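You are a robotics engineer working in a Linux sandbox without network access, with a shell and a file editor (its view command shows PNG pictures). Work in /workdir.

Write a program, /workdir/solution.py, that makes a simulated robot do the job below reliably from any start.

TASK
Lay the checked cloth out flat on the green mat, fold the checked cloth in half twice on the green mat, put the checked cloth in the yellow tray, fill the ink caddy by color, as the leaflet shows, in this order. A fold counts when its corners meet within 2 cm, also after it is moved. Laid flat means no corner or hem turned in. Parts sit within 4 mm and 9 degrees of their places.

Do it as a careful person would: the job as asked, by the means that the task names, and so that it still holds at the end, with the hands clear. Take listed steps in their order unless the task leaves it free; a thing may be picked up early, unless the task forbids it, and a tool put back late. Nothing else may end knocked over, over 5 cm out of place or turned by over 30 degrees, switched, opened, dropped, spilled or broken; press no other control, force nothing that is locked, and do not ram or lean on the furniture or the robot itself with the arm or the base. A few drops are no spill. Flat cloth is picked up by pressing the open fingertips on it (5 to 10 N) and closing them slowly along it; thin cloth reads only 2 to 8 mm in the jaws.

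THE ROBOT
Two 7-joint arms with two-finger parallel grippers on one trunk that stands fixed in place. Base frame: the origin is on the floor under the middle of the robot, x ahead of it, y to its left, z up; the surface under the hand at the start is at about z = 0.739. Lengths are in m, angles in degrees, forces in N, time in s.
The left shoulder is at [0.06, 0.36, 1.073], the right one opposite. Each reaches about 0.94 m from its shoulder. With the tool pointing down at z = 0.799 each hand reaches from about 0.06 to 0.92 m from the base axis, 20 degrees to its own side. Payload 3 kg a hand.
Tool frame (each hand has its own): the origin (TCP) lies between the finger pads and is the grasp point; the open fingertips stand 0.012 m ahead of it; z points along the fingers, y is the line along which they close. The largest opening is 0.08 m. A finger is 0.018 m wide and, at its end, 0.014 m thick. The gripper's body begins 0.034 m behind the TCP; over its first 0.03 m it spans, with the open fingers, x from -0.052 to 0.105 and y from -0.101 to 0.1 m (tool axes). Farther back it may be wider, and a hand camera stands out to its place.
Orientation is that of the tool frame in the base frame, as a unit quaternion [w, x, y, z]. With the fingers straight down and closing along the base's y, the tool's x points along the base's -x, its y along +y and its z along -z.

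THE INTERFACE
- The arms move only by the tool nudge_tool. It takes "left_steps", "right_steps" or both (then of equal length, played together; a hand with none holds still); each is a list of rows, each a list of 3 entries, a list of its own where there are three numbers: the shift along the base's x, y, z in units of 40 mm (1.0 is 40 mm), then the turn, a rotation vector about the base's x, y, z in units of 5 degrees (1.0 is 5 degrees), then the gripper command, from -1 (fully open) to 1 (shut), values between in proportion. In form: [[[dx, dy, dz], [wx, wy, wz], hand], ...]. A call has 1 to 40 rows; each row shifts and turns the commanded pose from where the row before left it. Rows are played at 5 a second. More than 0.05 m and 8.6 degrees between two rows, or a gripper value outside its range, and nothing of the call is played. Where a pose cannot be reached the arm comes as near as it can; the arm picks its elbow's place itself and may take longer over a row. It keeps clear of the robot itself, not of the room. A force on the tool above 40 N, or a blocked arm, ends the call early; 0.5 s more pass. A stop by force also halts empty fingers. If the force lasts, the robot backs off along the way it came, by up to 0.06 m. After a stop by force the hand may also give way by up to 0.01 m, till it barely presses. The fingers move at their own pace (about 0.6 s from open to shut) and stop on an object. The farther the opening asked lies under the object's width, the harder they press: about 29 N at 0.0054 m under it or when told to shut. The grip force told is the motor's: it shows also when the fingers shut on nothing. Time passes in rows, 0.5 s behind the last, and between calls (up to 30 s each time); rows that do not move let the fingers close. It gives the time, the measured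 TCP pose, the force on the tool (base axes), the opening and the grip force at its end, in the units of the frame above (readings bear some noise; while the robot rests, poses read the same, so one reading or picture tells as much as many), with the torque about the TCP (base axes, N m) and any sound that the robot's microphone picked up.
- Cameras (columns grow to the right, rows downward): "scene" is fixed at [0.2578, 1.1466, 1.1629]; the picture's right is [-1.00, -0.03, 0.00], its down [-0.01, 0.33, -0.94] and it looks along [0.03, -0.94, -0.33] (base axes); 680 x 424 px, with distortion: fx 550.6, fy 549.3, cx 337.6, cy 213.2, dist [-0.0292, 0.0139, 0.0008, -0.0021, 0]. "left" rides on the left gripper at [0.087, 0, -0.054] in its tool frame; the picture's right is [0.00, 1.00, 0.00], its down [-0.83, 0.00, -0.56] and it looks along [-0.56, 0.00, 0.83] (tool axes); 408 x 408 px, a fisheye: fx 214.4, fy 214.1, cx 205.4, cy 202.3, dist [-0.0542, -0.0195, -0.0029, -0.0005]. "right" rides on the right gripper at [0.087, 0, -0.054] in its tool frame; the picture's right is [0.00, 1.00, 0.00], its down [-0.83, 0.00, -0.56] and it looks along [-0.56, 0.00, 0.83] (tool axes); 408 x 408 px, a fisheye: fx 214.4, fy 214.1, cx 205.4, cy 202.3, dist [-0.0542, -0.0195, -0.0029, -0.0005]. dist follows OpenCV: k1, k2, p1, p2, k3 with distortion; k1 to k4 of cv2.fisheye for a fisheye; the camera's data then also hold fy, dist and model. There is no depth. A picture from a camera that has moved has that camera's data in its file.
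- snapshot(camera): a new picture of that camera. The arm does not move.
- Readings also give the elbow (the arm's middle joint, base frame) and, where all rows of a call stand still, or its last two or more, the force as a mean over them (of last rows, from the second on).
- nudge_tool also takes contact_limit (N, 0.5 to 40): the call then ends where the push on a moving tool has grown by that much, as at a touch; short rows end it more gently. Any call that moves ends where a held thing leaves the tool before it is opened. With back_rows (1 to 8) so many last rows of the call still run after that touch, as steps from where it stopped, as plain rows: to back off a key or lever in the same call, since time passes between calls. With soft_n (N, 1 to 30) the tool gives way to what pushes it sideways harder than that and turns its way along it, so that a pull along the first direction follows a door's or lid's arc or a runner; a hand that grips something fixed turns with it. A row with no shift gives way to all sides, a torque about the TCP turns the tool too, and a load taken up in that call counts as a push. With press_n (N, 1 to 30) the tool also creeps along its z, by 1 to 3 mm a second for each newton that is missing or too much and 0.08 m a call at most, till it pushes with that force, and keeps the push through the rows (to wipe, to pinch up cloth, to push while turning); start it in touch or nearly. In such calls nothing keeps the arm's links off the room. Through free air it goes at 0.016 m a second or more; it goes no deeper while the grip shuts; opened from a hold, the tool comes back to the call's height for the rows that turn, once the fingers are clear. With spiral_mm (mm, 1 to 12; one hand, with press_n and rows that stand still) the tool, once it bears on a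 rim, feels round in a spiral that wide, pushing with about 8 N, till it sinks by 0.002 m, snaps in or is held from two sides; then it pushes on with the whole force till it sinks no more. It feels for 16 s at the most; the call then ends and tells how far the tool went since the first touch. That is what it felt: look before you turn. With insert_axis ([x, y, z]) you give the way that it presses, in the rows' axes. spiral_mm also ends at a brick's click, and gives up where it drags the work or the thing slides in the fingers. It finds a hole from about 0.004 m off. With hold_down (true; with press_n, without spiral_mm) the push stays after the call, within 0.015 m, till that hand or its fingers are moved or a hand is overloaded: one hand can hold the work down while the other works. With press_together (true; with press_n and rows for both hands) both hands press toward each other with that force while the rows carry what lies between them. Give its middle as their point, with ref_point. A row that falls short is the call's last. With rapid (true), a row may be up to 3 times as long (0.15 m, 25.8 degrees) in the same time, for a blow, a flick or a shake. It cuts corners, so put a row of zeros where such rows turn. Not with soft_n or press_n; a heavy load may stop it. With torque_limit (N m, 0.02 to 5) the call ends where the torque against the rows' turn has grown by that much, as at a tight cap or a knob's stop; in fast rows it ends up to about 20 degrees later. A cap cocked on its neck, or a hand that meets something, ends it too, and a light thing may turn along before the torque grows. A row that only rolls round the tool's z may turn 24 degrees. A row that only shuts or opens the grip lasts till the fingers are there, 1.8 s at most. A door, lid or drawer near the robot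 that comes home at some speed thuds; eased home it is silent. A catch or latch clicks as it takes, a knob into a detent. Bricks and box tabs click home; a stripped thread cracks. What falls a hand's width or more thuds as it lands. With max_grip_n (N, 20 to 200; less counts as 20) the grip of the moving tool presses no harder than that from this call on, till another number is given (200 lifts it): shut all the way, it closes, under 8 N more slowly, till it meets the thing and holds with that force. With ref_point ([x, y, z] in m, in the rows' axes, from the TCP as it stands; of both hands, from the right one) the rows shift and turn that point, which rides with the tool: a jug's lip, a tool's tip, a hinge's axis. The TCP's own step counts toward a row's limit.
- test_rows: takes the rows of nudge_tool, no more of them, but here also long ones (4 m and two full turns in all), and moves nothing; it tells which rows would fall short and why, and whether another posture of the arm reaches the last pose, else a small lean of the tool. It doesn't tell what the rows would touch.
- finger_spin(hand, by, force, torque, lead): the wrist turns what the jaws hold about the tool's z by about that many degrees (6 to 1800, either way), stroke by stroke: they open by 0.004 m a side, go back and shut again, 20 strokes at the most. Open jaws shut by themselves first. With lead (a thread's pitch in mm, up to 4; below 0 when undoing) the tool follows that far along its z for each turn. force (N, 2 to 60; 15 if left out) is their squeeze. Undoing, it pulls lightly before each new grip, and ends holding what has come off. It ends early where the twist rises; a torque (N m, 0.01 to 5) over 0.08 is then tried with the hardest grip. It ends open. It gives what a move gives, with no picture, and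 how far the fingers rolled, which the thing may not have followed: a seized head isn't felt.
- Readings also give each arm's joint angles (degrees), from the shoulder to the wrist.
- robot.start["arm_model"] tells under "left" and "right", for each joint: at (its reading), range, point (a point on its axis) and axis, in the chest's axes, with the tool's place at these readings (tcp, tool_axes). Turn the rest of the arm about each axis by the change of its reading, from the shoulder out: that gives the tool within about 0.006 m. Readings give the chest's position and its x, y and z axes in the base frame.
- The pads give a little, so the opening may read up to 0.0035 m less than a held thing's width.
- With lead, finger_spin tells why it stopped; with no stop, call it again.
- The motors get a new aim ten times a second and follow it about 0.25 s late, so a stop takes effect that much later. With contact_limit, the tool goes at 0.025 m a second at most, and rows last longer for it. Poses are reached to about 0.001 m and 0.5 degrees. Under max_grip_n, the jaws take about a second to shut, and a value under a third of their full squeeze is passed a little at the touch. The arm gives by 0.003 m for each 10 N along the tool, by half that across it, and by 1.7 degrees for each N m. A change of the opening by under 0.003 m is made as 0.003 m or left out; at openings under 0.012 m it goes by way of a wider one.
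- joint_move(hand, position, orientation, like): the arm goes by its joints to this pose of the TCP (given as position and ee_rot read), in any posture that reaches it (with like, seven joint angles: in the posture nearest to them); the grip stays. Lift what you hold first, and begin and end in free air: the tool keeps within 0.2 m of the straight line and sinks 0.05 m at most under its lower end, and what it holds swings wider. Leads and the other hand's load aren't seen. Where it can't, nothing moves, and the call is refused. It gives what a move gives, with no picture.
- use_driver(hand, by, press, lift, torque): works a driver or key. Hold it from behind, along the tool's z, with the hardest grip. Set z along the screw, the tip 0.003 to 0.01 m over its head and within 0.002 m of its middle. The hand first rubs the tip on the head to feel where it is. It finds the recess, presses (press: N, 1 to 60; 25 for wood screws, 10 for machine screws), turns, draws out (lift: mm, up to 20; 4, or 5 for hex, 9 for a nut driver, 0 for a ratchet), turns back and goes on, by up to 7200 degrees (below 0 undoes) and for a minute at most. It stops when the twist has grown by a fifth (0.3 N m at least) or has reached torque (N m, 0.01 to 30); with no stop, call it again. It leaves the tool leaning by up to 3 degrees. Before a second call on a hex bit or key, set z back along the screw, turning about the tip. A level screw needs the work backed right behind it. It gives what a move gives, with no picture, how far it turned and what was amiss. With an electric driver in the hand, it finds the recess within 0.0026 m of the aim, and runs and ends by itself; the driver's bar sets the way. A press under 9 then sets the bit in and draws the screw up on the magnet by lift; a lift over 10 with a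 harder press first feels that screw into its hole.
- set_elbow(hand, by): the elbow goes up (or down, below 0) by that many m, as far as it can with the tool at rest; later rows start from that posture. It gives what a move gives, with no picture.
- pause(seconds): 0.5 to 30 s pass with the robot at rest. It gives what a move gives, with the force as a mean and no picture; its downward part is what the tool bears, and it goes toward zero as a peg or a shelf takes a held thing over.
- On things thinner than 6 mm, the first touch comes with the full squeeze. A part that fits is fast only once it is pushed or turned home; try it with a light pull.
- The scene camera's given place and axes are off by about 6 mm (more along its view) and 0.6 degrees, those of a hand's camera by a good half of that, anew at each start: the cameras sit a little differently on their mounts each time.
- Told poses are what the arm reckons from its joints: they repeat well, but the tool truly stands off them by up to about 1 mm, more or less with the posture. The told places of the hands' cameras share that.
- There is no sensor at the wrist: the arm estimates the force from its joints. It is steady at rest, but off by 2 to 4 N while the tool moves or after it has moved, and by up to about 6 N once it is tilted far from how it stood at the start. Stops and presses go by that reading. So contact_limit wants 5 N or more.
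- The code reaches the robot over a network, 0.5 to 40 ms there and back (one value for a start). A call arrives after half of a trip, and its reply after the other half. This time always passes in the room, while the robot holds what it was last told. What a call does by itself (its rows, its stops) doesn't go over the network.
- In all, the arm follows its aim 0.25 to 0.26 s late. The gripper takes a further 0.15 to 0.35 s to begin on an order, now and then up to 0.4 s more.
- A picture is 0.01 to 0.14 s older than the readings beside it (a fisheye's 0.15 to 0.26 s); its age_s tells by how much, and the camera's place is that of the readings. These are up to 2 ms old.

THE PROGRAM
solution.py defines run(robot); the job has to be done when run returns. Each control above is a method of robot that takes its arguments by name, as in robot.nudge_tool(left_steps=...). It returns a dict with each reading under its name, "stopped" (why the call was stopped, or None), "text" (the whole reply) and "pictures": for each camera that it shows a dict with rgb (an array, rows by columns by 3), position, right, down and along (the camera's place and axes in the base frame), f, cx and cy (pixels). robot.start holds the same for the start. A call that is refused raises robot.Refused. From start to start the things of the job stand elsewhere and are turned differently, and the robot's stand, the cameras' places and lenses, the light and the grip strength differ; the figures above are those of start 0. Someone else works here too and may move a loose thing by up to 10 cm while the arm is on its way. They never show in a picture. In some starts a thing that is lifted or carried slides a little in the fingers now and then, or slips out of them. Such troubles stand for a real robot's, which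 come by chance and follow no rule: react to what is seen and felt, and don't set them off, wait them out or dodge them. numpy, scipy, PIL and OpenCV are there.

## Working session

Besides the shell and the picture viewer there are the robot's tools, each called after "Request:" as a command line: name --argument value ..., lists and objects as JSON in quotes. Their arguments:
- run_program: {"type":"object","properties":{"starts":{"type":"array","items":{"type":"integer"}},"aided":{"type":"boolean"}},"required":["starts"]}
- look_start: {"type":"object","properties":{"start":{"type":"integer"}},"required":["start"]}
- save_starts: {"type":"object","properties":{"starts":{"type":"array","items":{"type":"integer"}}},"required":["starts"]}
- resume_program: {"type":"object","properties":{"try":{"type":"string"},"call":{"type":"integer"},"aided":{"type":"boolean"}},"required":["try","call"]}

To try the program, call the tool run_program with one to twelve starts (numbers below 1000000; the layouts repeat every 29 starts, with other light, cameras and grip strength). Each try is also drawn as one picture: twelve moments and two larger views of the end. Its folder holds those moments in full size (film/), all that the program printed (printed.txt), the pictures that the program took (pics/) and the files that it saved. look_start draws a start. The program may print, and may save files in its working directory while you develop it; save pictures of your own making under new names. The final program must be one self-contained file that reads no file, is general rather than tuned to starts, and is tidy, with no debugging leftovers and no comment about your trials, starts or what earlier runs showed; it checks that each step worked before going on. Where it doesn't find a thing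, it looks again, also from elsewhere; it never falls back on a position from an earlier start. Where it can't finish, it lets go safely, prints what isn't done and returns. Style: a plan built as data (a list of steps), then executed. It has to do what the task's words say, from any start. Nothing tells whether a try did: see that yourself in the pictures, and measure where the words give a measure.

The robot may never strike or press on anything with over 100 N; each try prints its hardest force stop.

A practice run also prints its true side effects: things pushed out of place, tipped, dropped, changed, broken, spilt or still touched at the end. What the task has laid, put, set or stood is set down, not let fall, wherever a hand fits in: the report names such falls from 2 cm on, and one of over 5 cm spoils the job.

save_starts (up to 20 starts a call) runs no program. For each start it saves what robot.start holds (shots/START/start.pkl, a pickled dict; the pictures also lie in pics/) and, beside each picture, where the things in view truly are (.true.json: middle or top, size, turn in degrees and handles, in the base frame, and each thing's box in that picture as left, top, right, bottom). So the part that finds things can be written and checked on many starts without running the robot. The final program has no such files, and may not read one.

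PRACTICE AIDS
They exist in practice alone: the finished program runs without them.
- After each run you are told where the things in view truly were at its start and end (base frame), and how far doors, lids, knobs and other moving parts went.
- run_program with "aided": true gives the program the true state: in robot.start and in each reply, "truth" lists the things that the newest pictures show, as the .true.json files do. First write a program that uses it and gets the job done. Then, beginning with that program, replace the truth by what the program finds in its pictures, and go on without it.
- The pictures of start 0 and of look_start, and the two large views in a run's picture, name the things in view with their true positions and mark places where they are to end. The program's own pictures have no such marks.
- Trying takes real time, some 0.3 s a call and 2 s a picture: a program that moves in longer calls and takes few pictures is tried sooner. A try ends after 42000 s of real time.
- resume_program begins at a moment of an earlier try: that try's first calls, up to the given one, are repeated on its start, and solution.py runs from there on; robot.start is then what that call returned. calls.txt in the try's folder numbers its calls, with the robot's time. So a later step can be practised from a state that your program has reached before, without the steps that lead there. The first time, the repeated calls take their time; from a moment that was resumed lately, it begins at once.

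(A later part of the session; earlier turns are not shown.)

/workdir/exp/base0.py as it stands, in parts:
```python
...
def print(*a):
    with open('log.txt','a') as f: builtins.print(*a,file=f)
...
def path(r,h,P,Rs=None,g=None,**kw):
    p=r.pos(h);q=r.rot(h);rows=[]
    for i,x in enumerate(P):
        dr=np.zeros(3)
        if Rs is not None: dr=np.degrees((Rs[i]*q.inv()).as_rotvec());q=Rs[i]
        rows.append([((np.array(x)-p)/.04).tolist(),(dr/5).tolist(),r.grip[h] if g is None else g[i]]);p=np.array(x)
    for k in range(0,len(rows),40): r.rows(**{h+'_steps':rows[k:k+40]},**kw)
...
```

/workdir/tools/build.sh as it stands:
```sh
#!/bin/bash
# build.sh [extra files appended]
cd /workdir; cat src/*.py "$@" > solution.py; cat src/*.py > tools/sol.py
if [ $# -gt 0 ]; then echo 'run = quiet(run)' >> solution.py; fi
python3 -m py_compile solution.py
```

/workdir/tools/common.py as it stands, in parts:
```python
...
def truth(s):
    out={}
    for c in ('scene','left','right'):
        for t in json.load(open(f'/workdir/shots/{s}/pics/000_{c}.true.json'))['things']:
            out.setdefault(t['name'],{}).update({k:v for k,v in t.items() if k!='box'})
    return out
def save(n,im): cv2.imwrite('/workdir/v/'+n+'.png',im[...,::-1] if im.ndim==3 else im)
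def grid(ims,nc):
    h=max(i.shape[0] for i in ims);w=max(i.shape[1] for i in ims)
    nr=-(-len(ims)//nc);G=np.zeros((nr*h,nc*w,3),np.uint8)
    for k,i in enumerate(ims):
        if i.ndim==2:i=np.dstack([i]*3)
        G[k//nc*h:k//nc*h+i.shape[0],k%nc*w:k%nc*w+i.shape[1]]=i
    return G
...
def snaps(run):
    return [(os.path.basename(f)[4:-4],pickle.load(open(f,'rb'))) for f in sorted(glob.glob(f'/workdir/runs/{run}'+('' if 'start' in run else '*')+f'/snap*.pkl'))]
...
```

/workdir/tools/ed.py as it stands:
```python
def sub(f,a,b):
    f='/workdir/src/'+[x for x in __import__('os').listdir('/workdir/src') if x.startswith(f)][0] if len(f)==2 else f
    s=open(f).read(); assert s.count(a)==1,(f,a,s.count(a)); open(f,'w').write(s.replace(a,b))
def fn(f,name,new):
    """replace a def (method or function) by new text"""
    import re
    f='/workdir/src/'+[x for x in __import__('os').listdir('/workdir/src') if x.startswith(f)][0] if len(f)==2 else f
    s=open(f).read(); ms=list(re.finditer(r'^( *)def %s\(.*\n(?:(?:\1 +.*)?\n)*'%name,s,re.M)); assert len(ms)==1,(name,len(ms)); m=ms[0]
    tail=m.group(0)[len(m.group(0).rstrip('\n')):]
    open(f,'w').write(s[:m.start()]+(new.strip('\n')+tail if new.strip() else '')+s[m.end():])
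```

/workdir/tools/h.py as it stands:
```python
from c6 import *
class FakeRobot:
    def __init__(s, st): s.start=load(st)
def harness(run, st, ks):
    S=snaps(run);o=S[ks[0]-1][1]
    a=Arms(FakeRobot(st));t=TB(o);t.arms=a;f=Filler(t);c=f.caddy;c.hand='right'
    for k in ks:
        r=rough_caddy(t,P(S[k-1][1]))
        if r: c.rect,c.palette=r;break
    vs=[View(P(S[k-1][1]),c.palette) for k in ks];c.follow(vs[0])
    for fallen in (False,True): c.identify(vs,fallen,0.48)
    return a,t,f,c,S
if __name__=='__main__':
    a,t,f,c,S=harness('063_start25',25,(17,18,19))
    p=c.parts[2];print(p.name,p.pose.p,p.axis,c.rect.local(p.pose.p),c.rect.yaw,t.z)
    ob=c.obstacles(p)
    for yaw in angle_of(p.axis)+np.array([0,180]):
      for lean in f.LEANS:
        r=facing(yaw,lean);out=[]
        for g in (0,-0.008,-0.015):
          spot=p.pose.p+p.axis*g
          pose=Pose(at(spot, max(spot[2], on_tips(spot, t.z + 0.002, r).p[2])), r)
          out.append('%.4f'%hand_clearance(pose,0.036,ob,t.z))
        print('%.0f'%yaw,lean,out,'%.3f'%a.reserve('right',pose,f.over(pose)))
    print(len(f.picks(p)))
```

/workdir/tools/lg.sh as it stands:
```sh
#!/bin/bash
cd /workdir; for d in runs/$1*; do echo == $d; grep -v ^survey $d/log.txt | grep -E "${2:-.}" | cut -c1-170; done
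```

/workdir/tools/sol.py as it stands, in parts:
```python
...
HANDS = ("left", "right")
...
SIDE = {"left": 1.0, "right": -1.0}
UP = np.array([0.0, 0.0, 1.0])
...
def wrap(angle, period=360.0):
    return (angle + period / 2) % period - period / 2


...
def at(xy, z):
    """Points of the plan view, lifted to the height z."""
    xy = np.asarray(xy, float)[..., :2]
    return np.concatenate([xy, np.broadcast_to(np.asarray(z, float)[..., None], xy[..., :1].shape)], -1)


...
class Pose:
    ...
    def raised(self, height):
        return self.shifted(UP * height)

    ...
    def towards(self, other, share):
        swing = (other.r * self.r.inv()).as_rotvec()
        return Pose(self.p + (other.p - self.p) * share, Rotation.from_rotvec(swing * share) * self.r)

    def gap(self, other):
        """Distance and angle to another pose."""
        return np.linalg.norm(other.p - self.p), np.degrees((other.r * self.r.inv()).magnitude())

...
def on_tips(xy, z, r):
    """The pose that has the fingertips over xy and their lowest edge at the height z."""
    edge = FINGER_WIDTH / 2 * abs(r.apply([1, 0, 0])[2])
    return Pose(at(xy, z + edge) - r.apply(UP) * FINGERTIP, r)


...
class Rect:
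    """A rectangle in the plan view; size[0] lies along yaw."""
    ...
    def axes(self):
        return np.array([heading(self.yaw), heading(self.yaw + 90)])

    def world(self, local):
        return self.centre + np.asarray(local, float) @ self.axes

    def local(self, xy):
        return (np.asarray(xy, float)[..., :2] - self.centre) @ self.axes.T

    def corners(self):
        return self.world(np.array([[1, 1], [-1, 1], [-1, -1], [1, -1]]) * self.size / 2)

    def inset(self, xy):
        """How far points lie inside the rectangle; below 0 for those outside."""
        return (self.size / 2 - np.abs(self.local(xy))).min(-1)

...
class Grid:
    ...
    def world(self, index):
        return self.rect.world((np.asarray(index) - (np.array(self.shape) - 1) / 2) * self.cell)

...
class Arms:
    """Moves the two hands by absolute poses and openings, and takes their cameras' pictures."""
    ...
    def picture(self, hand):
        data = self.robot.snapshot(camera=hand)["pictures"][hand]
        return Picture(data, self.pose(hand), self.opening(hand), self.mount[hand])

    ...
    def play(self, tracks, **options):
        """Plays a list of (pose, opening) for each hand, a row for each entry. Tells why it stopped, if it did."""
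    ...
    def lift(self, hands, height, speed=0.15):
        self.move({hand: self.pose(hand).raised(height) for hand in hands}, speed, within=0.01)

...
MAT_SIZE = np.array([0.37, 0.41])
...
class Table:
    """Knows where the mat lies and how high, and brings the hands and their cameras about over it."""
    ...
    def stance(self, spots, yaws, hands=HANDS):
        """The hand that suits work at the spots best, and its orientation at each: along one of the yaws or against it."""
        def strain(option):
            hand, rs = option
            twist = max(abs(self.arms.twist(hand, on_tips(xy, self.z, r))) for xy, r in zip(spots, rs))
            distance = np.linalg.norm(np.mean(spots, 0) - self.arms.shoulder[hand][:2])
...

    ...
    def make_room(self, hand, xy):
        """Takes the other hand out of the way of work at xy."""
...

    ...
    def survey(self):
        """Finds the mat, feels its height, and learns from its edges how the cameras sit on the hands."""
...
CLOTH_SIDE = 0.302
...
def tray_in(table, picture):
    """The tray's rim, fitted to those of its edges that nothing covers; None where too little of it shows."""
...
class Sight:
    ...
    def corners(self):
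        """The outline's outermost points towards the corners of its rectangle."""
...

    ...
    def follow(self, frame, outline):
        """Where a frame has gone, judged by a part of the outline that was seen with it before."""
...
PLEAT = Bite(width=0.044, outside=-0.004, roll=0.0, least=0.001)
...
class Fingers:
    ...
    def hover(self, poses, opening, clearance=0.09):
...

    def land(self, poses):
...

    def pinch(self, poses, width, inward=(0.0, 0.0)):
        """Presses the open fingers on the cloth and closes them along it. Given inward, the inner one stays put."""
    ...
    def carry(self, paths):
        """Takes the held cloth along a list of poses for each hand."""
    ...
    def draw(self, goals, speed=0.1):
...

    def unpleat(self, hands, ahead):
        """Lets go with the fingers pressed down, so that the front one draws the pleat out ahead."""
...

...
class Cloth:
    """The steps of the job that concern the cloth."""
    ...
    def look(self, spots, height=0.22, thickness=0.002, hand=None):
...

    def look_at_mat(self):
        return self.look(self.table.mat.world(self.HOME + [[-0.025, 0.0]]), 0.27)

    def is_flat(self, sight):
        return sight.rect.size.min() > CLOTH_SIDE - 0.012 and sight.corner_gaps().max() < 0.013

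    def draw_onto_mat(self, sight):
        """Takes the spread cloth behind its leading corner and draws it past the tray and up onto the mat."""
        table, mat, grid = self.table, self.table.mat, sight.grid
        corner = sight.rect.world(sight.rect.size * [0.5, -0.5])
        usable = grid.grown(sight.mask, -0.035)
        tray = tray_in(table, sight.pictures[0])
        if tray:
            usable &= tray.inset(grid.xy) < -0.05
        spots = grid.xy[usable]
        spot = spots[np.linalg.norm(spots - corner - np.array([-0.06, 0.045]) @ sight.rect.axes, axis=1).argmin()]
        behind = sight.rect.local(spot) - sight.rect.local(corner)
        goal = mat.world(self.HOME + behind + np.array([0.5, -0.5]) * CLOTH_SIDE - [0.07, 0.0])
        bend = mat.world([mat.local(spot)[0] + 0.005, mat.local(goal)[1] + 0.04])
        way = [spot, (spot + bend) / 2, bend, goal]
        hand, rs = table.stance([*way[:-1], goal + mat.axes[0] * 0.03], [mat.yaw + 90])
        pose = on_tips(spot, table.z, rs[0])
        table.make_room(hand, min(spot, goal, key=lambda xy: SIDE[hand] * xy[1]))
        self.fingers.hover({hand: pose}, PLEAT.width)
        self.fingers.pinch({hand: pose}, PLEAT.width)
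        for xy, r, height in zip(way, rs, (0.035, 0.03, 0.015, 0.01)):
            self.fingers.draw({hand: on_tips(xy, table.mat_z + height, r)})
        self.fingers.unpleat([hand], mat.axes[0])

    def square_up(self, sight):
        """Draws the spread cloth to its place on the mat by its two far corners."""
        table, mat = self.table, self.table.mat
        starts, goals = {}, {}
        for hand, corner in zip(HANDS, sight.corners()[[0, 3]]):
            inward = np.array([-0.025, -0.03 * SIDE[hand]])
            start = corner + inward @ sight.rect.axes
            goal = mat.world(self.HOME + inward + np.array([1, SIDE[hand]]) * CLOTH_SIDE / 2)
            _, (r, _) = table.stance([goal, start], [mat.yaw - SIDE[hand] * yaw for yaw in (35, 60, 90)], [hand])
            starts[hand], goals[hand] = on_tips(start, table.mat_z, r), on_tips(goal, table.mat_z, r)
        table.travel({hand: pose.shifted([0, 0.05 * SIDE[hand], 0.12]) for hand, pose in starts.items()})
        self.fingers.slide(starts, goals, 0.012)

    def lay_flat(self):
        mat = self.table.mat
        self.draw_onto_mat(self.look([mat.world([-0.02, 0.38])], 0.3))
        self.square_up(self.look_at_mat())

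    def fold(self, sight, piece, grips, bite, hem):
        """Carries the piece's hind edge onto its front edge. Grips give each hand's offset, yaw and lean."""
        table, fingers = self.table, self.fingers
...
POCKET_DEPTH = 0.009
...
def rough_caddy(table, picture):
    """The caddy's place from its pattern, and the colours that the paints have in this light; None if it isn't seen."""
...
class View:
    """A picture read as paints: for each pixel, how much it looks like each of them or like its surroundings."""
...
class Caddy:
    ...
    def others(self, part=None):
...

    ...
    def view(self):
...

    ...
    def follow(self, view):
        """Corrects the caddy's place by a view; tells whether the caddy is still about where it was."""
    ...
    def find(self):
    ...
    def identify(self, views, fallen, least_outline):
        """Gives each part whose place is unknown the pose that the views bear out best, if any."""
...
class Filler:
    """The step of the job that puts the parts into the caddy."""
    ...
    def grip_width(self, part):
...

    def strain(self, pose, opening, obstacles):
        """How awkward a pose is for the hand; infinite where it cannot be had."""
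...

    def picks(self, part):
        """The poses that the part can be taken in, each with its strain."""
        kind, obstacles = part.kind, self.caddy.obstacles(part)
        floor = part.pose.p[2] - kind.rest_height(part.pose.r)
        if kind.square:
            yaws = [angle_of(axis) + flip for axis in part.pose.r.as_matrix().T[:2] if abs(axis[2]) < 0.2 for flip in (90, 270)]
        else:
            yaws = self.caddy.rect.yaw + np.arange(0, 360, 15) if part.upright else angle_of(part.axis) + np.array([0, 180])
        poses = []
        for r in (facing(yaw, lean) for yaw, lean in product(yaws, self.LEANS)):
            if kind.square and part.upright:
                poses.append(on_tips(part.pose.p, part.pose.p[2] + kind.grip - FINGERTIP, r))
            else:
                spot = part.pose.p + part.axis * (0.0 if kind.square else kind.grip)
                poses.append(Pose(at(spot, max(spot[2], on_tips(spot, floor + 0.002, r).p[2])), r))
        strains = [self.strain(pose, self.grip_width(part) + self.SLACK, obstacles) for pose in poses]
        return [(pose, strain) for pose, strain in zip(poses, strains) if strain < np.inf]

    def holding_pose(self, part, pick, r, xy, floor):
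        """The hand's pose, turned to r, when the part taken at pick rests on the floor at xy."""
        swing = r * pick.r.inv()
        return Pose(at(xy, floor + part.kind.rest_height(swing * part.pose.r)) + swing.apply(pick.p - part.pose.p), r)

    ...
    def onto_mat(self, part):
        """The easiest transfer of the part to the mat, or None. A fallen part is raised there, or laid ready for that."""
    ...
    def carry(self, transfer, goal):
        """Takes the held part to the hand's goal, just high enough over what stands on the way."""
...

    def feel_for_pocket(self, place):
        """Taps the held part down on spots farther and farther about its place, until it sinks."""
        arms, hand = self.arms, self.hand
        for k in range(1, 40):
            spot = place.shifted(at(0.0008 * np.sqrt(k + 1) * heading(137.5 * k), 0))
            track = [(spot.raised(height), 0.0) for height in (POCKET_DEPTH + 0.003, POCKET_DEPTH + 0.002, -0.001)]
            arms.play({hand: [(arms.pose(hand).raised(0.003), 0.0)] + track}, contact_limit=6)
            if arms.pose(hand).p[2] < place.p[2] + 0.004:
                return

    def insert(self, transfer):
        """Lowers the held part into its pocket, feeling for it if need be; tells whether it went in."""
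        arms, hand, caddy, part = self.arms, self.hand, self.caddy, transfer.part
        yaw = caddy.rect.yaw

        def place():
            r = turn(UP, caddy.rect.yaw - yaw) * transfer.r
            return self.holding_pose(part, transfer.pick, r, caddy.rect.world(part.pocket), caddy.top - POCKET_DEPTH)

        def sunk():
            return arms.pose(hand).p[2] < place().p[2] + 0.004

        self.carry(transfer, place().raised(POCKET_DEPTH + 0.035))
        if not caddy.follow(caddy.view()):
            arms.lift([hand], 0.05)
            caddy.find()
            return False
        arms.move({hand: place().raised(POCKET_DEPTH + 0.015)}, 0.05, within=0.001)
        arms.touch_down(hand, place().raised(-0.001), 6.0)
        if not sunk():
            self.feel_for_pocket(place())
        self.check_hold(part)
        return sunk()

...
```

```bash
cd /workdir && tools/lg.sh 067_start31 'TROUBLE|False|FILLED|feel|left the' | cut -c1-120; python3 - <<'EOF'
import sys; sys.path.insert(0,'tools')
from ed import *
fn('80','feel_for_pocket','')
sub('80','            self.feel_for_pocket(place())\n','            arms.play({hand: [(arms.pose(hand), 0.0)] * 3}, press_n=8, spiral_mm=6, insert_axis=[0, 0, -1])\n')
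sub('80','''        if not caddy.follow(caddy.view()):
            arms.lift([hand], 0.05)
            caddy.find()
            return False
''','''        if not caddy.follow(caddy.view()):
            caddy.find()
            self.carry(transfer, place().raised(POCKET_DEPTH + 0.035))
''')
sub('80','''                poses.append(Pose(at(spot, max(spot[2], on_tips(spot, floor + 0.002, r).p[2])), r))
        strains = [self.strain(pose, self.grip_width(part) + self.SLACK, obstacles) for pose in poses]
        return [(pose, strain) for pose, strain in zip(poses, strains) if strain < np.inf]
''','''                poses.append(Pose(at(spot, max(spot[2], on_tips(spot, floor + 0.002, r).p[2])), r))
        for higher in (0.0, 0.004, 0.008):
            options = [(pose.raised(higher), self.strain(pose.raised(higher), self.grip_width(part) + self.SLACK, obstacles))
                       for pose in poses]
            if any(strain < np.inf for _, strain in options) or kind.square:
                break
        return [(pose, strain) for pose, strain in options if strain < np.inf]
''')
EOF
tools/build.sh; cd tools; ls ../runs/067_start0 | grep find_parts | tail -22 | head -8 | tr '\n' ' '; python3 - <<'EOF'
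from h import *
S=snaps('067_start0');ks=[k+1 for k,(n,o) in enumerate(S) if n.endswith('.find')][-1]
a=Arms(FakeRobot(0));t=TB(S[ks][1]);t.arms=a;f=Filler(t);c=f.caddy;c.hand='right'
c.palette=rough_caddy(t,P([o for n,o in S if n.endswith('.find')][0]))[1];c.rect=rough_caddy(t,P(S[ks-1][1]))[0]
c.seated=c.parts[:3]+[c.parts[5]]
vs=[View(P(S[k][1]),c.palette) for k in range(ks-1,ks+11)];c.follow(vs[0])
for x in ((False,0.48),(True,0.55),(True,0.38)):
    c.identify(vs[3:],*x);print([p.name for p in c.parts if not p.pose])
for p in c.parts[3:5]:
    if p.pose: print(p.name,p.pose.p*1000,p.axis,len(f.picks(p)),f.onto_mat(p) is not None)
save('a',grid([v.picture.rgb.astype(np.uint8)[::-1,::-1][100:400,50:350] for v in vs[1:5]],4))
EOF
```

```text
== runs/067_start31
    feel 64 [0,0,0]
    feel 80 [3,2,0]
    feel 95 [-2,2,-1]
    feel 111 [-2,-1,0]
    feel 127 [-3,-2,0]
    feel 142 [1,4,0]
    feel 157 [1,-1,0]
   !! 263.3 travel.move.glide stopped in row 5 (right hand): the held thing left the tool; the commanded pose is now the
TROUBLE the blue cube is not in the fingers
    feel 199 [2,-5,0]
TROUBLE the yellow cube is not in the fingers
snap076_r_take_stock.find_parts.pkl snap077_r_take_stock.find_parts.pkl snap078_r_take_stock.find_parts.pkl snap079_r_take_stock.find_parts.pkl snap083_r_take_stock.find_parts.pkl snap084_r_take_stock.find_parts.pkl snap085_r_take_stock.find_parts.pkl snap086_r_take_stock.find_parts.pkl ['pink dauber', 'yellow dauber']
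['pink dauber', 'yellow dauber']
['pink dauber']
yellow dauber [ 546.66 -225.11  774.9 ] [ 0.91 -0.41  0.  ] 0 False
```

View /workdir/v/a.png

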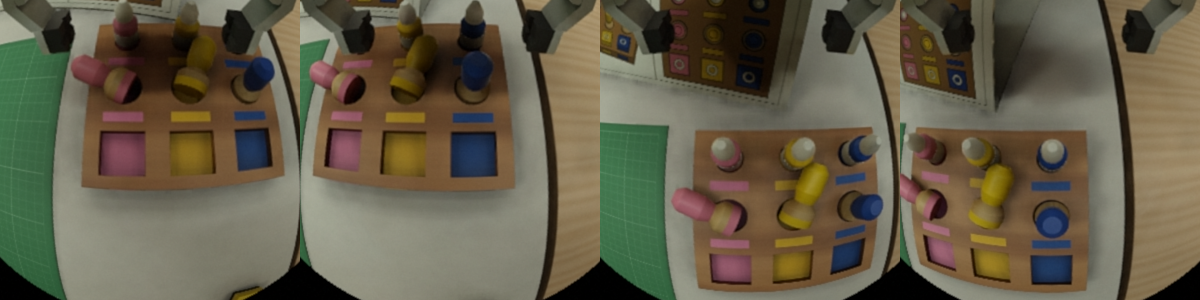

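```bash
cd /workdir && python3 - <<'EOF'
import sys; sys.path.insert(0,'tools')
from ed import *
sub('80','place().p[2] + 0.004','place().p[2] + 0.0025')
fn('60','slide','''
    def slide(self, ways, opening):
        """Presses the fingertips on the cloth at the first of their poses, and slides it along through the others."""
        starts = {hand: way[0] for hand, way in ways.items()}
        self.hover(starts, opening)
        self.land(starts)
        for leg in range(1, max(map(len, ways.values()))):
            distance, angle = np.max([way[leg - 1].gap(way[leg]) for way in ways.values()], 0)
            shares = np.r_[0, np.linspace(0, 1, int(max(distance / 0.012, angle / 3, 3)) + 1)]
            sunk = {hand: self.arms.pose(hand).p[2] - way[leg - 1].p[2] for hand, way in ways.items()}
            self.arms.play({hand: [(way[leg - 1].towards(way[leg], share).raised(sunk[hand]), opening) for share in shares]
                            for hand, way in ways.items()}, press_n=5)
        self.arms.lift(ways, self.HOVER)
''')
sub('60','self.fingers.slide(starts, goals, 0.012)','self.fingers.slide({hand: [starts[hand], goals[hand]] for hand in HANDS}, 0.012)')
fn('60','look_at_mat','''
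    def look_at_mat(self):
        return self.look(self.table.mat.world(self.HOME + [[-0.05, 0.0], [0.06, 0.0]]), 0.27)
''')
fn('60','draw_onto_mat','''
    def draw_onto_mat(self, sight):
        """Slides the spread cloth by its leading corner past the tray and onto the mat, as far as one hand reaches."""
        table, mat = self.table, self.table.mat
        inward = np.array([-0.016, 0.007])
        start = mat.local(sight.corners()[3] + inward @ sight.rect.axes)
        goal = self.HOME + inward + np.array([0.5, -0.5]) * CLOTH_SIDE - [0.06, 0.0]
        bend = np.array([min(start[0], goal[0] - 0.05), min(start[1], goal[1] + 0.03)])
        spots = mat.world([*np.linspace(start, bend, 4), goal])
        for count in range(len(spots), 1, -1):
            hand, rs = table.stance(spots[:count], [mat.yaw + 90])
            if all(r.apply(UP)[2] < -0.98 for r in rs):
                break
        table.make_room(hand, min(spots[:count], key=lambda xy: SIDE[hand] * xy[1]))
        self.fingers.slide({hand: [on_tips(xy, table.mat_z, r) for xy, r in zip(spots, rs)]}, 0.012)
        return count == len(spots)
''')
fn('60','lay_flat','''
    def lay_flat(self):
        mat = self.table.mat
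        if not self.draw_onto_mat(self.look([mat.world([-0.02, 0.34])], 0.3)):
            self.draw_onto_mat(self.look([mat.world([-0.02, 0.15])], 0.3))
        self.square_up(self.look_at_mat())
''')
EOF
cat > exp/e34.py <<'EOF'
def run(robot):
    a=Arms(robot);t=Table(a);t.survey();c=Cloth(t)
    c.lay_flat();c.look_at_mat()
EOF
tools/build.sh exp/dev.py exp/e34.py
```

```text
(no output)
```

Request:
run_program --starts '[7,12,28,9,22,6]' --aided true

```text
start 7: the program ran to its end; ended at 113 s after 74 calls; force stops 0; side effects: none; picture: runs/068_start7/film.png
truly, at the start (base frame, m): checked cloth middle [0.627, 0.322, 0.735], its own corners [[0.534, 0.498, 0.689], [0.515, 0.198, 0.665], [0.743, 0.151, 0.744], [0.79, 0.45, 0.742]], 86% lying open; green mat top [0.715, -0.021, 0.743], turned -94.0 degrees; yellow tray top [0.883, 0.296, 0.745], turned -95.0 degrees; pink ink cube middle [0.62, -0.446, 0.752], turned -3.0 degrees; pink dauber middle [0.556, -0.293, 0.767], turned -155.0 degrees; pink ink refill middle [0.558, -0.361, 0.771], turned -154.0 degrees; yellow ink cube middle [0.538, -0.417, 0.752], turned -50.0 degrees; yellow dauber middle [0.646, -0.24, 0.767], turned 27.0 degrees; yellow ink refill middle [0.625, -0.372, 0.771], turned -96.0 degrees; blue ink cube middle [0.67, -0.396, 0.752], turned -172.0 degrees; blue dauber middle [0.661, -0.32, 0.767], turned 61.0 degrees; blue ink refill middle [0.673, -0.448, 0.771], turned -91.0 degrees; oak ink caddy middle [0.787, -0.352, 0.752], turned -94.0 degrees
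truly, at the end (base frame, m): checked cloth middle [0.719, 0.01, 0.744], its own corners [[0.575, 0.179, 0.745], [0.552, -0.123, 0.746], [0.853, -0.152, 0.744], [0.878, 0.149, 0.744]], 100% lying open; green mat top [0.715, -0.021, 0.743], turned -94.0 degrees; yellow tray top [0.883, 0.296, 0.745], turned -95.0 degrees; pink ink cube middle [0.62, -0.446, 0.752], turned -3.0 degrees; pink dauber middle [0.556, -0.293, 0.767], turned -155.0 degrees; pink ink refill middle [0.558, -0.361, 0.771], turned -154.0 degrees; yellow ink cube middle [0.538, -0.417, 0.752], turned -50.0 degrees; yellow dauber middle [0.646, -0.24, 0.767], turned 27.0 degrees; yellow ink refill middle [0.625, -0.372, 0.771], turned -96.0 degrees; blue ink cube middle [0.67, -0.396, 0.752], turned -172.0 degrees; blue dauber middle [0.661, -0.32, 0.767], turned 61.0 degrees; blue ink refill middle [0.673, -0.448, 0.771], turned -91.0 degrees; yellow tray middle [0.883, 0.296, 0.755], turned -95.0 degrees; ink caddy leaflet middle [1.033, -0.088, 0.874], turned -102.0 degrees

start 12: the program ran to its end; ended at 88 s after 59 calls; force stops 0; side effects: none; picture: runs/068_start12/film.png
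truly, at the start (base frame, m): checked cloth middle [0.441, 0.434, 0.738], its own corners [[0.344, 0.607, 0.689], [0.335, 0.307, 0.666], [0.561, 0.266, 0.747], [0.599, 0.566, 0.745]], 85% lying open; green mat top [0.54, 0.103, 0.746], turned -93.0 degrees; yellow tray top [0.745, 0.434, 0.748], turned -125.0 degrees; pink ink cube middle [0.365, -0.214, 0.755], turned -98.0 degrees; pink dauber middle [0.48, -0.213, 0.77], turned -18.0 degrees; pink ink refill middle [0.495, -0.146, 0.774], turned 96.0 degrees; yellow ink cube middle [0.341, -0.272, 0.755], turned -107.0 degrees; yellow dauber middle [0.435, -0.129, 0.77], turned -92.0 degrees; yellow ink refill middle [0.409, -0.271, 0.774], turned 94.0 degrees; blue ink cube middle [0.375, -0.139, 0.755], turned 29.0 degrees; blue dauber middle [0.415, -0.318, 0.77], turned 17.0 degrees; blue ink refill middle [0.471, -0.264, 0.774], turned -155.0 degrees; oak ink caddy middle [0.622, -0.226, 0.755], turned -93.0 degrees; ink caddy leaflet middle [0.878, 0.006, 0.877], turned -106.0 degrees; yellow tray middle [0.745, 0.434, 0.758], turned -125.0 degrees; folded blue baby t-shirt middle [0.564, 0.697, 0.773]
truly, at the end (base frame, m): checked cloth middle [0.546, 0.134, 0.747], its own corners [[0.398, 0.297, 0.747], [0.385, -0.005, 0.748], [0.686, -0.022, 0.747], [0.699, 0.278, 0.747]], 100% lying open; green mat top [0.54, 0.103, 0.746], turned -93.0 degrees; yellow tray top [0.745, 0.434, 0.748], turned -125.0 degrees; pink ink cube middle [0.365, -0.214, 0.755], turned -98.0 degrees; pink dauber middle [0.48, -0.213, 0.77], turned -18.0 degrees; pink ink refill middle [0.495, -0.146, 0.774], turned 96.0 degrees; yellow ink cube middle [0.341, -0.272, 0.755], turned -107.0 degrees; yellow dauber middle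 [0.435, -0.129, 0.77], turned -92.0 degrees; yellow ink refill middle [0.409, -0.271, 0.774], turned 94.0 degrees; blue ink cube middle [0.375, -0.139, 0.755], turned 29.0 degrees; blue dauber middle [0.415, -0.318, 0.77], turned 17.0 degrees; blue ink refill middle [0.471, -0.264, 0.774], turned -155.0 degrees; ink caddy leaflet middle [0.878, 0.006, 0.877], turned -106.0 degrees; oak ink caddy middle [0.622, -0.226, 0.755], turned -93.0 degrees; yellow tray middle [0.745, 0.434, 0.758], turned -125.0 degrees

start 28: the program ran to its end; ended at 118 s after 75 calls; force stops 0; side effects: none; picture: runs/068_start28/film.png
truly, at the start (base frame, m): checked cloth middle [0.561, 0.33, 0.733], its own corners [[0.45, 0.495, 0.686], [0.463, 0.194, 0.663], [0.694, 0.171, 0.742], [0.709, 0.473, 0.74]], 86% lying open; green mat top [0.681, -0.002, 0.741], turned -89.0 degrees; yellow tray top [0.885, 0.338, 0.743], turned -117.0 degrees; pink ink cube middle [0.545, -0.325, 0.75], turned 58.0 degrees; pink dauber middle [0.663, -0.229, 0.765], turned 109.0 degrees; pink ink refill middle [0.644, -0.383, 0.769], turned -14.0 degrees; yellow ink cube middle [0.53, -0.384, 0.75], turned -159.0 degrees; yellow dauber middle [0.637, -0.281, 0.765], turned -81.0 degrees; yellow ink refill middle [0.645, -0.325, 0.769], turned -84.0 degrees; blue ink cube middle [0.546, -0.264, 0.75], turned -85.0 degrees; blue dauber middle [0.602, -0.33, 0.765], turned -84.0 degrees; blue ink refill middle [0.671, -0.447, 0.769], turned 120.0 degrees; oak ink caddy middle [0.785, -0.325, 0.75], turned -89.0 degrees
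truly, at the end (base frame, m): checked cloth middle [0.683, 0.032, 0.742], its own corners [[0.527, 0.189, 0.742], [0.529, -0.114, 0.743], [0.83, -0.116, 0.742], [0.827, 0.183, 0.742]], 100% lying open; green mat top [0.681, -0.002, 0.741], turned -89.0 degrees; yellow tray top [0.885, 0.338, 0.743], turned -117.0 degrees; pink ink cube middle [0.545, -0.325, 0.75], turned 58.0 degrees; pink dauber middle [0.663, -0.229, 0.765], turned 109.0 degrees; pink ink refill middle [0.644, -0.383, 0.769], turned -14.0 degrees; yellow ink cube middle [0.53, -0.384, 0.75], turned -159.0 degrees; yellow dauber middle [0.637, -0.281, 0.765], turned -81.0 degrees; yellow ink refill middle [0.645, -0.325, 0.769], turned -84.0 degrees; blue ink cube middle [0.546, -0.264, 0.75], turned -85.0 degrees; blue dauber middle [0.602, -0.33, 0.765], turned -84.0 degrees; blue ink refill middle [0.671, -0.447, 0.769], turned 120.0 degrees; ink caddy leaflet middle [1.018, -0.073, 0.872], turned -95.0 degrees; yellow tray middle [0.885, 0.338, 0.753], turned -117.0 degrees; oak ink caddy middle [0.785, -0.325, 0.75], turned -89.0 degrees

start 9: the program ran to its end; ended at 89 s after 59 calls; force stops 0; side effects: none; picture: runs/068_start9/film.png
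truly, at the start (base frame, m): checked cloth middle [0.47, 0.434, 0.748], its own corners [[0.359, 0.582, 0.684], [0.361, 0.284, 0.698], [0.622, 0.301, 0.751], [0.596, 0.592, 0.78]], 84% lying open; green mat top [0.583, 0.126, 0.75], turned -89.0 degrees; yellow tray top [0.675, 0.472, 0.752], turned -92.0 degrees; pink ink cube middle [0.425, -0.186, 0.758], turned -110.0 degrees; pink dauber middle [0.496, -0.255, 0.774], turned -93.0 degrees; pink ink refill middle [0.486, -0.195, 0.778], turned -4.0 degrees; yellow ink cube middle [0.438, -0.264, 0.758], turned 162.0 degrees; yellow dauber middle [0.559, -0.132, 0.774], turned -91.0 degrees; yellow ink refill middle [0.503, -0.094, 0.778], turned 106.0 degrees; blue ink cube middle [0.435, -0.12, 0.758], turned 167.0 degrees; blue dauber middle [0.567, -0.188, 0.774], turned 41.0 degrees; blue ink refill middle [0.551, -0.246, 0.778], turned -86.0 degrees; oak ink caddy middle [0.683, -0.198, 0.759], turned -89.0 degrees; yellow tray middle [0.675, 0.472, 0.762], turned -92.0 degrees; ink caddy leaflet middle [0.921, 0.01, 0.88], turned -100.0 degrees
truly, at the end (base frame, m): checked cloth middle [0.588, 0.152, 0.751], its own corners [[0.428, 0.303, 0.751], [0.438, 0.005, 0.753], [0.739, 0.009, 0.751], [0.73, 0.307, 0.751]], 100% lying open; green mat top [0.583, 0.126, 0.75], turned -89.0 degrees; yellow tray top [0.675, 0.472, 0.752], turned -92.0 degrees; pink ink cube middle [0.425, -0.186, 0.758], turned -110.0 degrees; pink dauber middle [0.496, -0.255, 0.774], turned -93.0 degrees; pink ink refill middle [0.486, -0.195, 0.778], turned -4.0 degrees; yellow ink cube middle [0.438, -0.264, 0.758], turned 162.0 degrees; yellow dauber middle [0.559, -0.132, 0.774], turned -91.0 degrees; yellow ink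 refill middle [0.503, -0.094, 0.778], turned 106.0 degrees; blue ink cube middle [0.435, -0.12, 0.758], turned 167.0 degrees; blue dauber middle [0.567, -0.188, 0.774], turned 41.0 degrees; blue ink refill middle [0.551, -0.246, 0.778], turned -86.0 degrees; ink caddy leaflet middle [0.921, 0.01, 0.88], turned -100.0 degrees; yellow tray middle [0.675, 0.472, 0.762], turned -92.0 degrees; oak ink caddy middle [0.683, -0.198, 0.759], turned -89.0 degrees

start 22: the program ran to its end; ended at 57 s after 37 calls; force stops 1, the hardest at 64 N; side effects: ink cloth is still touched; picture: runs/068_start22/film.png
truly, at the start (base frame, m): checked cloth middle [0.555, 0.382, 0.74], its own corners [[0.46, 0.546, 0.683], [0.44, 0.245, 0.683], [0.686, 0.223, 0.746], [0.701, 0.505, 0.785]], 84% lying open; green mat top [0.638, -0.007, 0.747], turned -94.0 degrees; yellow tray top [0.858, 0.319, 0.749], turned -96.0 degrees; pink ink cube middle [0.549, -0.447, 0.755], turned -91.0 degrees; pink dauber middle [0.523, -0.394, 0.771], turned -88.0 degrees; pink ink refill middle [0.522, -0.336, 0.775], turned 89.0 degrees; yellow ink cube middle [0.47, -0.362, 0.755], turned -87.0 degrees; yellow dauber middle [0.472, -0.306, 0.771], turned 57.0 degrees; yellow ink refill middle [0.589, -0.343, 0.775], turned 35.0 degrees; blue ink cube middle [0.468, -0.233, 0.755], turned 143.0 degrees; blue dauber middle [0.531, -0.281, 0.771], turned 110.0 degrees; blue ink refill middle [0.58, -0.226, 0.775], turned -64.0 degrees; oak ink caddy middle [0.711, -0.338, 0.756], turned -94.0 degrees; yellow tray middle [0.858, 0.319, 0.759], turned -96.0 degrees
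truly, at the end (base frame, m): checked cloth middle [0.554, 0.356, 0.739], its own corners [[0.46, 0.522, 0.685], [0.441, 0.221, 0.682], [0.683, 0.196, 0.746], [0.708, 0.494, 0.746]], 85% lying open; green mat top [0.638, -0.007, 0.747], turned -94.0 degrees; yellow tray top [0.858, 0.319, 0.749], turned -96.0 degrees; pink ink cube middle [0.549, -0.447, 0.755], turned -91.0 degrees; pink dauber middle [0.523, -0.394, 0.771], turned -88.0 degrees; pink ink refill middle [0.522, -0.336, 0.775], turned 89.0 degrees; yellow ink cube middle [0.47, -0.362, 0.755], turned -87.0 degrees; yellow dauber middle [0.472, -0.306, 0.771], turned 57.0 degrees; yellow ink refill middle [0.589, -0.343, 0.775], turned 35.0 degrees; blue ink cube middle [0.468, -0.233, 0.755], turned 143.0 degrees; blue dauber middle [0.531, -0.281, 0.771], turned 110.0 degrees; blue ink refill middle [0.58, -0.226, 0.775], turned -64.0 degrees; yellow tray middle [0.858, 0.319, 0.759], turned -96.0 degrees; folded blue baby t-shirt middle [0.671, 0.58, 0.754]; folded blue baby t-shirt middle [0.677, 0.586, 0.773]
CRASH Refused('row 1 steps farther than a row can; nothing moved') [('_pl', 1751), ('play', 339), ('call', 68), ('_answer', 54)]

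start 6: the program ran to its end; ended at 56 s after 37 calls; force stops 1, the hardest at 58 N; side effects: ink cloth is still touched; picture: runs/068_start6/film.png
truly, at the start (base frame, m): checked cloth middle [0.413, 0.317, 0.746], its own corners [[0.307, 0.489, 0.702], [0.297, 0.188, 0.68], [0.542, 0.165, 0.745], [0.566, 0.449, 0.773]], 85% lying open; green mat top [0.51, -0.067, 0.746], turned -91.0 degrees; yellow tray top [0.617, 0.305, 0.748], turned -87.0 degrees; pink ink cube middle [0.368, -0.371, 0.755], turned -98.0 degrees; pink dauber middle [0.377, -0.446, 0.77], turned -134.0 degrees; pink ink refill middle [0.33, -0.445, 0.774], turned -1.0 degrees; yellow ink cube middle [0.348, -0.503, 0.755], turned -151.0 degrees; yellow dauber middle [0.419, -0.314, 0.77], turned 52.0 degrees; yellow ink refill middle [0.481, -0.384, 0.774], turned -70.0 degrees; blue ink cube middle [0.358, -0.312, 0.755], turned -106.0 degrees; blue dauber middle [0.422, -0.389, 0.77], turned -96.0 degrees; blue ink refill middle [0.466, -0.46, 0.774], turned -135.0 degrees; oak ink caddy middle [0.6, -0.395, 0.755], turned -91.0 degrees; yellow tray middle [0.617, 0.305, 0.758], turned -87.0 degrees; ink caddy leaflet middle [0.859, -0.218, 0.877], turned -87.0 degrees
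truly, at the end (base frame, m): checked cloth middle [0.411, 0.3, 0.745], its own corners [[0.31, 0.472, 0.701], [0.298, 0.172, 0.678], [0.539, 0.14, 0.745], [0.561, 0.43, 0.771]], 84% lying open; green mat top [0.51, -0.067, 0.746], turned -91.0 degrees; yellow tray top [0.617, 0.305, 0.748], turned -87.0 degrees; pink ink cube middle [0.368, -0.371, 0.755], turned -98.0 degrees; pink dauber middle [0.377, -0.446, 0.77], turned -134.0 degrees; pink ink refill middle [0.33, -0.445, 0.774], turned -1.0 degrees; yellow ink cube middle [0.348, -0.503, 0.755], turned -151.0 degrees; yellow dauber middle [0.419, -0.314, 0.77], turned 52.0 degrees; yellow ink refill middle [0.481, -0.384, 0.774], turned -70.0 degrees; blue ink cube middle [0.358, -0.312, 0.755], turned -106.0 degrees; blue dauber middle [0.422, -0.389, 0.77], turned -96.0 degrees; blue ink refill middle [0.466, -0.46, 0.774], turned -135.0 degrees; yellow tray middle [0.617, 0.305, 0.758], turned -87.0 degrees; folded blue baby t-shirt middle [0.518, 0.515, 0.773]; folded blue baby t-shirt middle [0.514, 0.517, 0.754]
CRASH Refused('row 1 steps farther than a row can; nothing moved') [('_pl', 1751), ('play', 339), ('call', 68), ('_answer', 54)]
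```

```bash
cd /workdir && tools/lg.sh 068 | cut -c1-130 | head -60
```

```text
== runs/068_start12
   sight [11] at [-79,318] size [215,298] yaw -3.6 area 0.71 gaps [2,5,12,5]
59 c38 #12 slide sides [295, 303, 300, 302] top 3 1.0
   sight [13, 14] at [-51,19] size [270,299] yaw 3.8 area 0.89 gaps [7,12,2,1]
78 c52 #15 slide sides [301, 302, 301, 300] top 3 1.0
   sight [16, 17] at [4,31] size [301,299] yaw -0.9 area 1.00 gaps [5,6,1,1]
== runs/068_start22
   sight [11] at [-77,380] size [217,296] yaw 0.1 area 0.71 gaps [4,3,4,6]
   !! 56.5 draw_onto_mat._w.slide stopped in row 8 (left hand): the force on the tool passed its limit at 64 N (the readings are f
56 c37 #12 slide 11.9 sides [256, 301, 251, 299] top 5 0.85
== runs/068_start28
   sight [11] at [-78,324] size [215,298] yaw -3.0 area 0.71 gaps [2,4,11,4]
62 c39 #12 slide 11.8 sides [264, 301, 244, 302] top 4 0.86
   sight [13] at [-77,64] size [217,298] yaw -3.1 area 0.72 gaps [2,5,12,7]
86 c53 #14 slide 11.6 sides [292, 302, 298, 301] top 3 1.0
   sight [15, 16] at [-51,18] size [270,298] yaw 4.1 area 0.89 gaps [7,13,2,0]
108 c68 #17 slide 11.6 sides [300, 303, 301, 299] top 5 1.0
   sight [18, 19] at [4,32] size [303,299] yaw -2.3 area 1.01 gaps [7,5,1,1]
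== runs/068_start6
   sight [11] at [-75,380] size [221,302] yaw -1.1 area 0.74 gaps [1,2,12,11]
   !! 56.0 draw_onto_mat._w.slide stopped in row 7 (right hand): the force on the tool passed its limit at 58 N (the readings are 
56 c37 #12 slide 11.9 sides [263, 301, 253, 291] top 30 0.85
== runs/068_start7
   sight [11] at [-78,325] size [217,297] yaw -3.3 area 0.71 gaps [1,5,11,5]
59 c38 #12 slide sides [270, 301, 249, 301] top 5 0.89
   sight [13] at [-77,151] size [218,298] yaw -3.2 area 0.72 gaps [2,6,12,7]
82 c52 #14 slide 11.8 sides [303, 303, 301, 302] top 3 1.0
   sight [15, 16] at [-48,22] size [275,300] yaw 1.4 area 0.91 gaps [9,10,3,2]
104 c67 #17 slide 11.8 sides [304, 302, 302, 302] top 4 1.0
   sight [18, 19] at [3,30] size [303,304] yaw -1.3 area 1.02 gaps [4,3,1,21]
== runs/068_start9
   sight [11] at [-79,308] size [214,294] yaw 2.1 area 0.70 gaps [2,7,4,9]
59 c38 #12 slide 11.9 sides [288, 299, 301, 302] top 6 1.0
   sight [13, 14] at [-58,5] size [260,299] yaw 6.8 area 0.86 gaps [6,21,1,4]
79 c52 #15 slide 11.9 sides [302, 298, 301, 298] top 6 1.0
   sight [16, 17] at [6,26] size [298,300] yaw 0.0 area 1.00 gaps [3,3,3,5]
```

```bash
cd /workdir/tools && python3 - <<'EOF'
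from common import *
from sol import *
for s in range(29):
    T=truth(s);m=T['green mat'];R=Rect(np.array(m['top'][:2]),MAT_SIZE,wrap(m['yaw'],90));c=T['checked cloth']
    C=R.local(np.array(c['own_corners']));t=T.get('yellow tray')
    print(s,((0.205-C[[2,1],1])*1000).round().astype(int),int(C[2,0]*1000),int(1000*(c['own_corners'][3][2]-m['top'][2])),end=' | ' if s%5<4 else '\n')
EOF
```

```text
0 [31 51] 43 -1 | 1 [17 17] 36 -1 | 2 [52 19] 17 18 | 3 [  8 -15] 18 -1 | 4 [-155  -56] -38 8
5 [29 21] 20 -1 | 6 [-28 -46] 27 27 | 7 [31  0] 15 -1 | 8 [22  4] 14 -1 | 9 [31 43] 42 30
10 [ 16 -16] 7 -1 | 11 [12 33] 45 -1 | 12 [41 12] 12 -1 | 13 [-5 22] 47 9 | 14 [28  9] 19 -1
15 [-105  -36] -24 -2 | 16 [37 33] 41 -1 | 17 [10 -7] 22 -1 | 18 [ 12 -11] 21 -1 | 19 [ 8 12] 40 -1
20 [ -71 -124] -61 -1 | 21 [27 -5] 17 -1 | 22 [-28 -33] 31 38 | 23 [  3 -15] 18 -1 | 24 [-29 -36] 37 38
25 [-4  2] 38 9 | 26 [ 1 -7] 24 -1 | 27 [-14 -42] 16 29 | 28 [32  5] 16 -1 | 
```

```bash
cd /workdir && python3 - <<'EOF'
import sys; sys.path.insert(0,'tools')
from ed import *
sub('60','''            self.arms.play({hand: [(way[leg - 1].towards(way[leg], share).raised(sunk[hand]), opening) for share in shares]
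                            for hand, way in ways.items()}, press_n=5)
''','''            if self.arms.play({hand: [(way[leg - 1].towards(way[leg], share).raised(sunk[hand]), opening) for share in shares]
                               for hand, way in ways.items()}, press_n=5):
                break
''')
sub('60','    def draw_onto_mat(','''    def lift_over_step(self, sight):
        """Lifts the spread cloth's leading edge from the table over the mat's edge, where sliding fingers would catch."""
        table, mat, fingers = self.table, self.table.mat, self.fingers
        corner, tray = sight.corners()[3], tray_in(table, sight.pictures[0])
        spots = corner + np.array(list(product((-0.038, -0.06, -0.08), (0.012, 0.018, 0.024, 0.03)))) @ sight.rect.axes
        usable = (mat.inset(spots) < -0.014) & (tray.inset(spots) < -0.04 if tray else True)
        spot = spots[usable.argmax()]
        goal = spot - mat.axes[1] * (0.03 - mat.inset(spot))
        hand, (r, _) = table.stance([spot, goal], [sight.rect.yaw + 90])
        table.make_room(hand, spot)
        fingers.hover({hand: on_tips(spot, table.z, r)}, PLEAT.width)
        fingers.pinch({hand: on_tips(spot, table.z, r)}, PLEAT.width)
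        for xy in (spot, goal):
            fingers.draw({hand: on_tips(xy, table.mat_z + 0.018, r)}, 0.06)
        fingers.unpleat([hand], sight.rect.axes[0])

    def draw_onto_mat(''')
fn('60','lay_flat','''
    def lay_flat(self):
        mat = self.table.mat
        sight = self.look([mat.world([-0.02, 0.34])], 0.3)
        if mat.inset(sight.corners()[3]) < 0.012:
            self.lift_over_step(sight)
            sight = self.look([mat.world([-0.02, 0.28])], 0.3)
        if not self.draw_onto_mat(sight):
            self.draw_onto_mat(self.look([mat.world([-0.02, 0.15])], 0.3))
        self.square_up(self.look_at_mat())
''')
EOF
tools/build.sh exp/dev.py exp/e34.py
```

```text
(no output)
```

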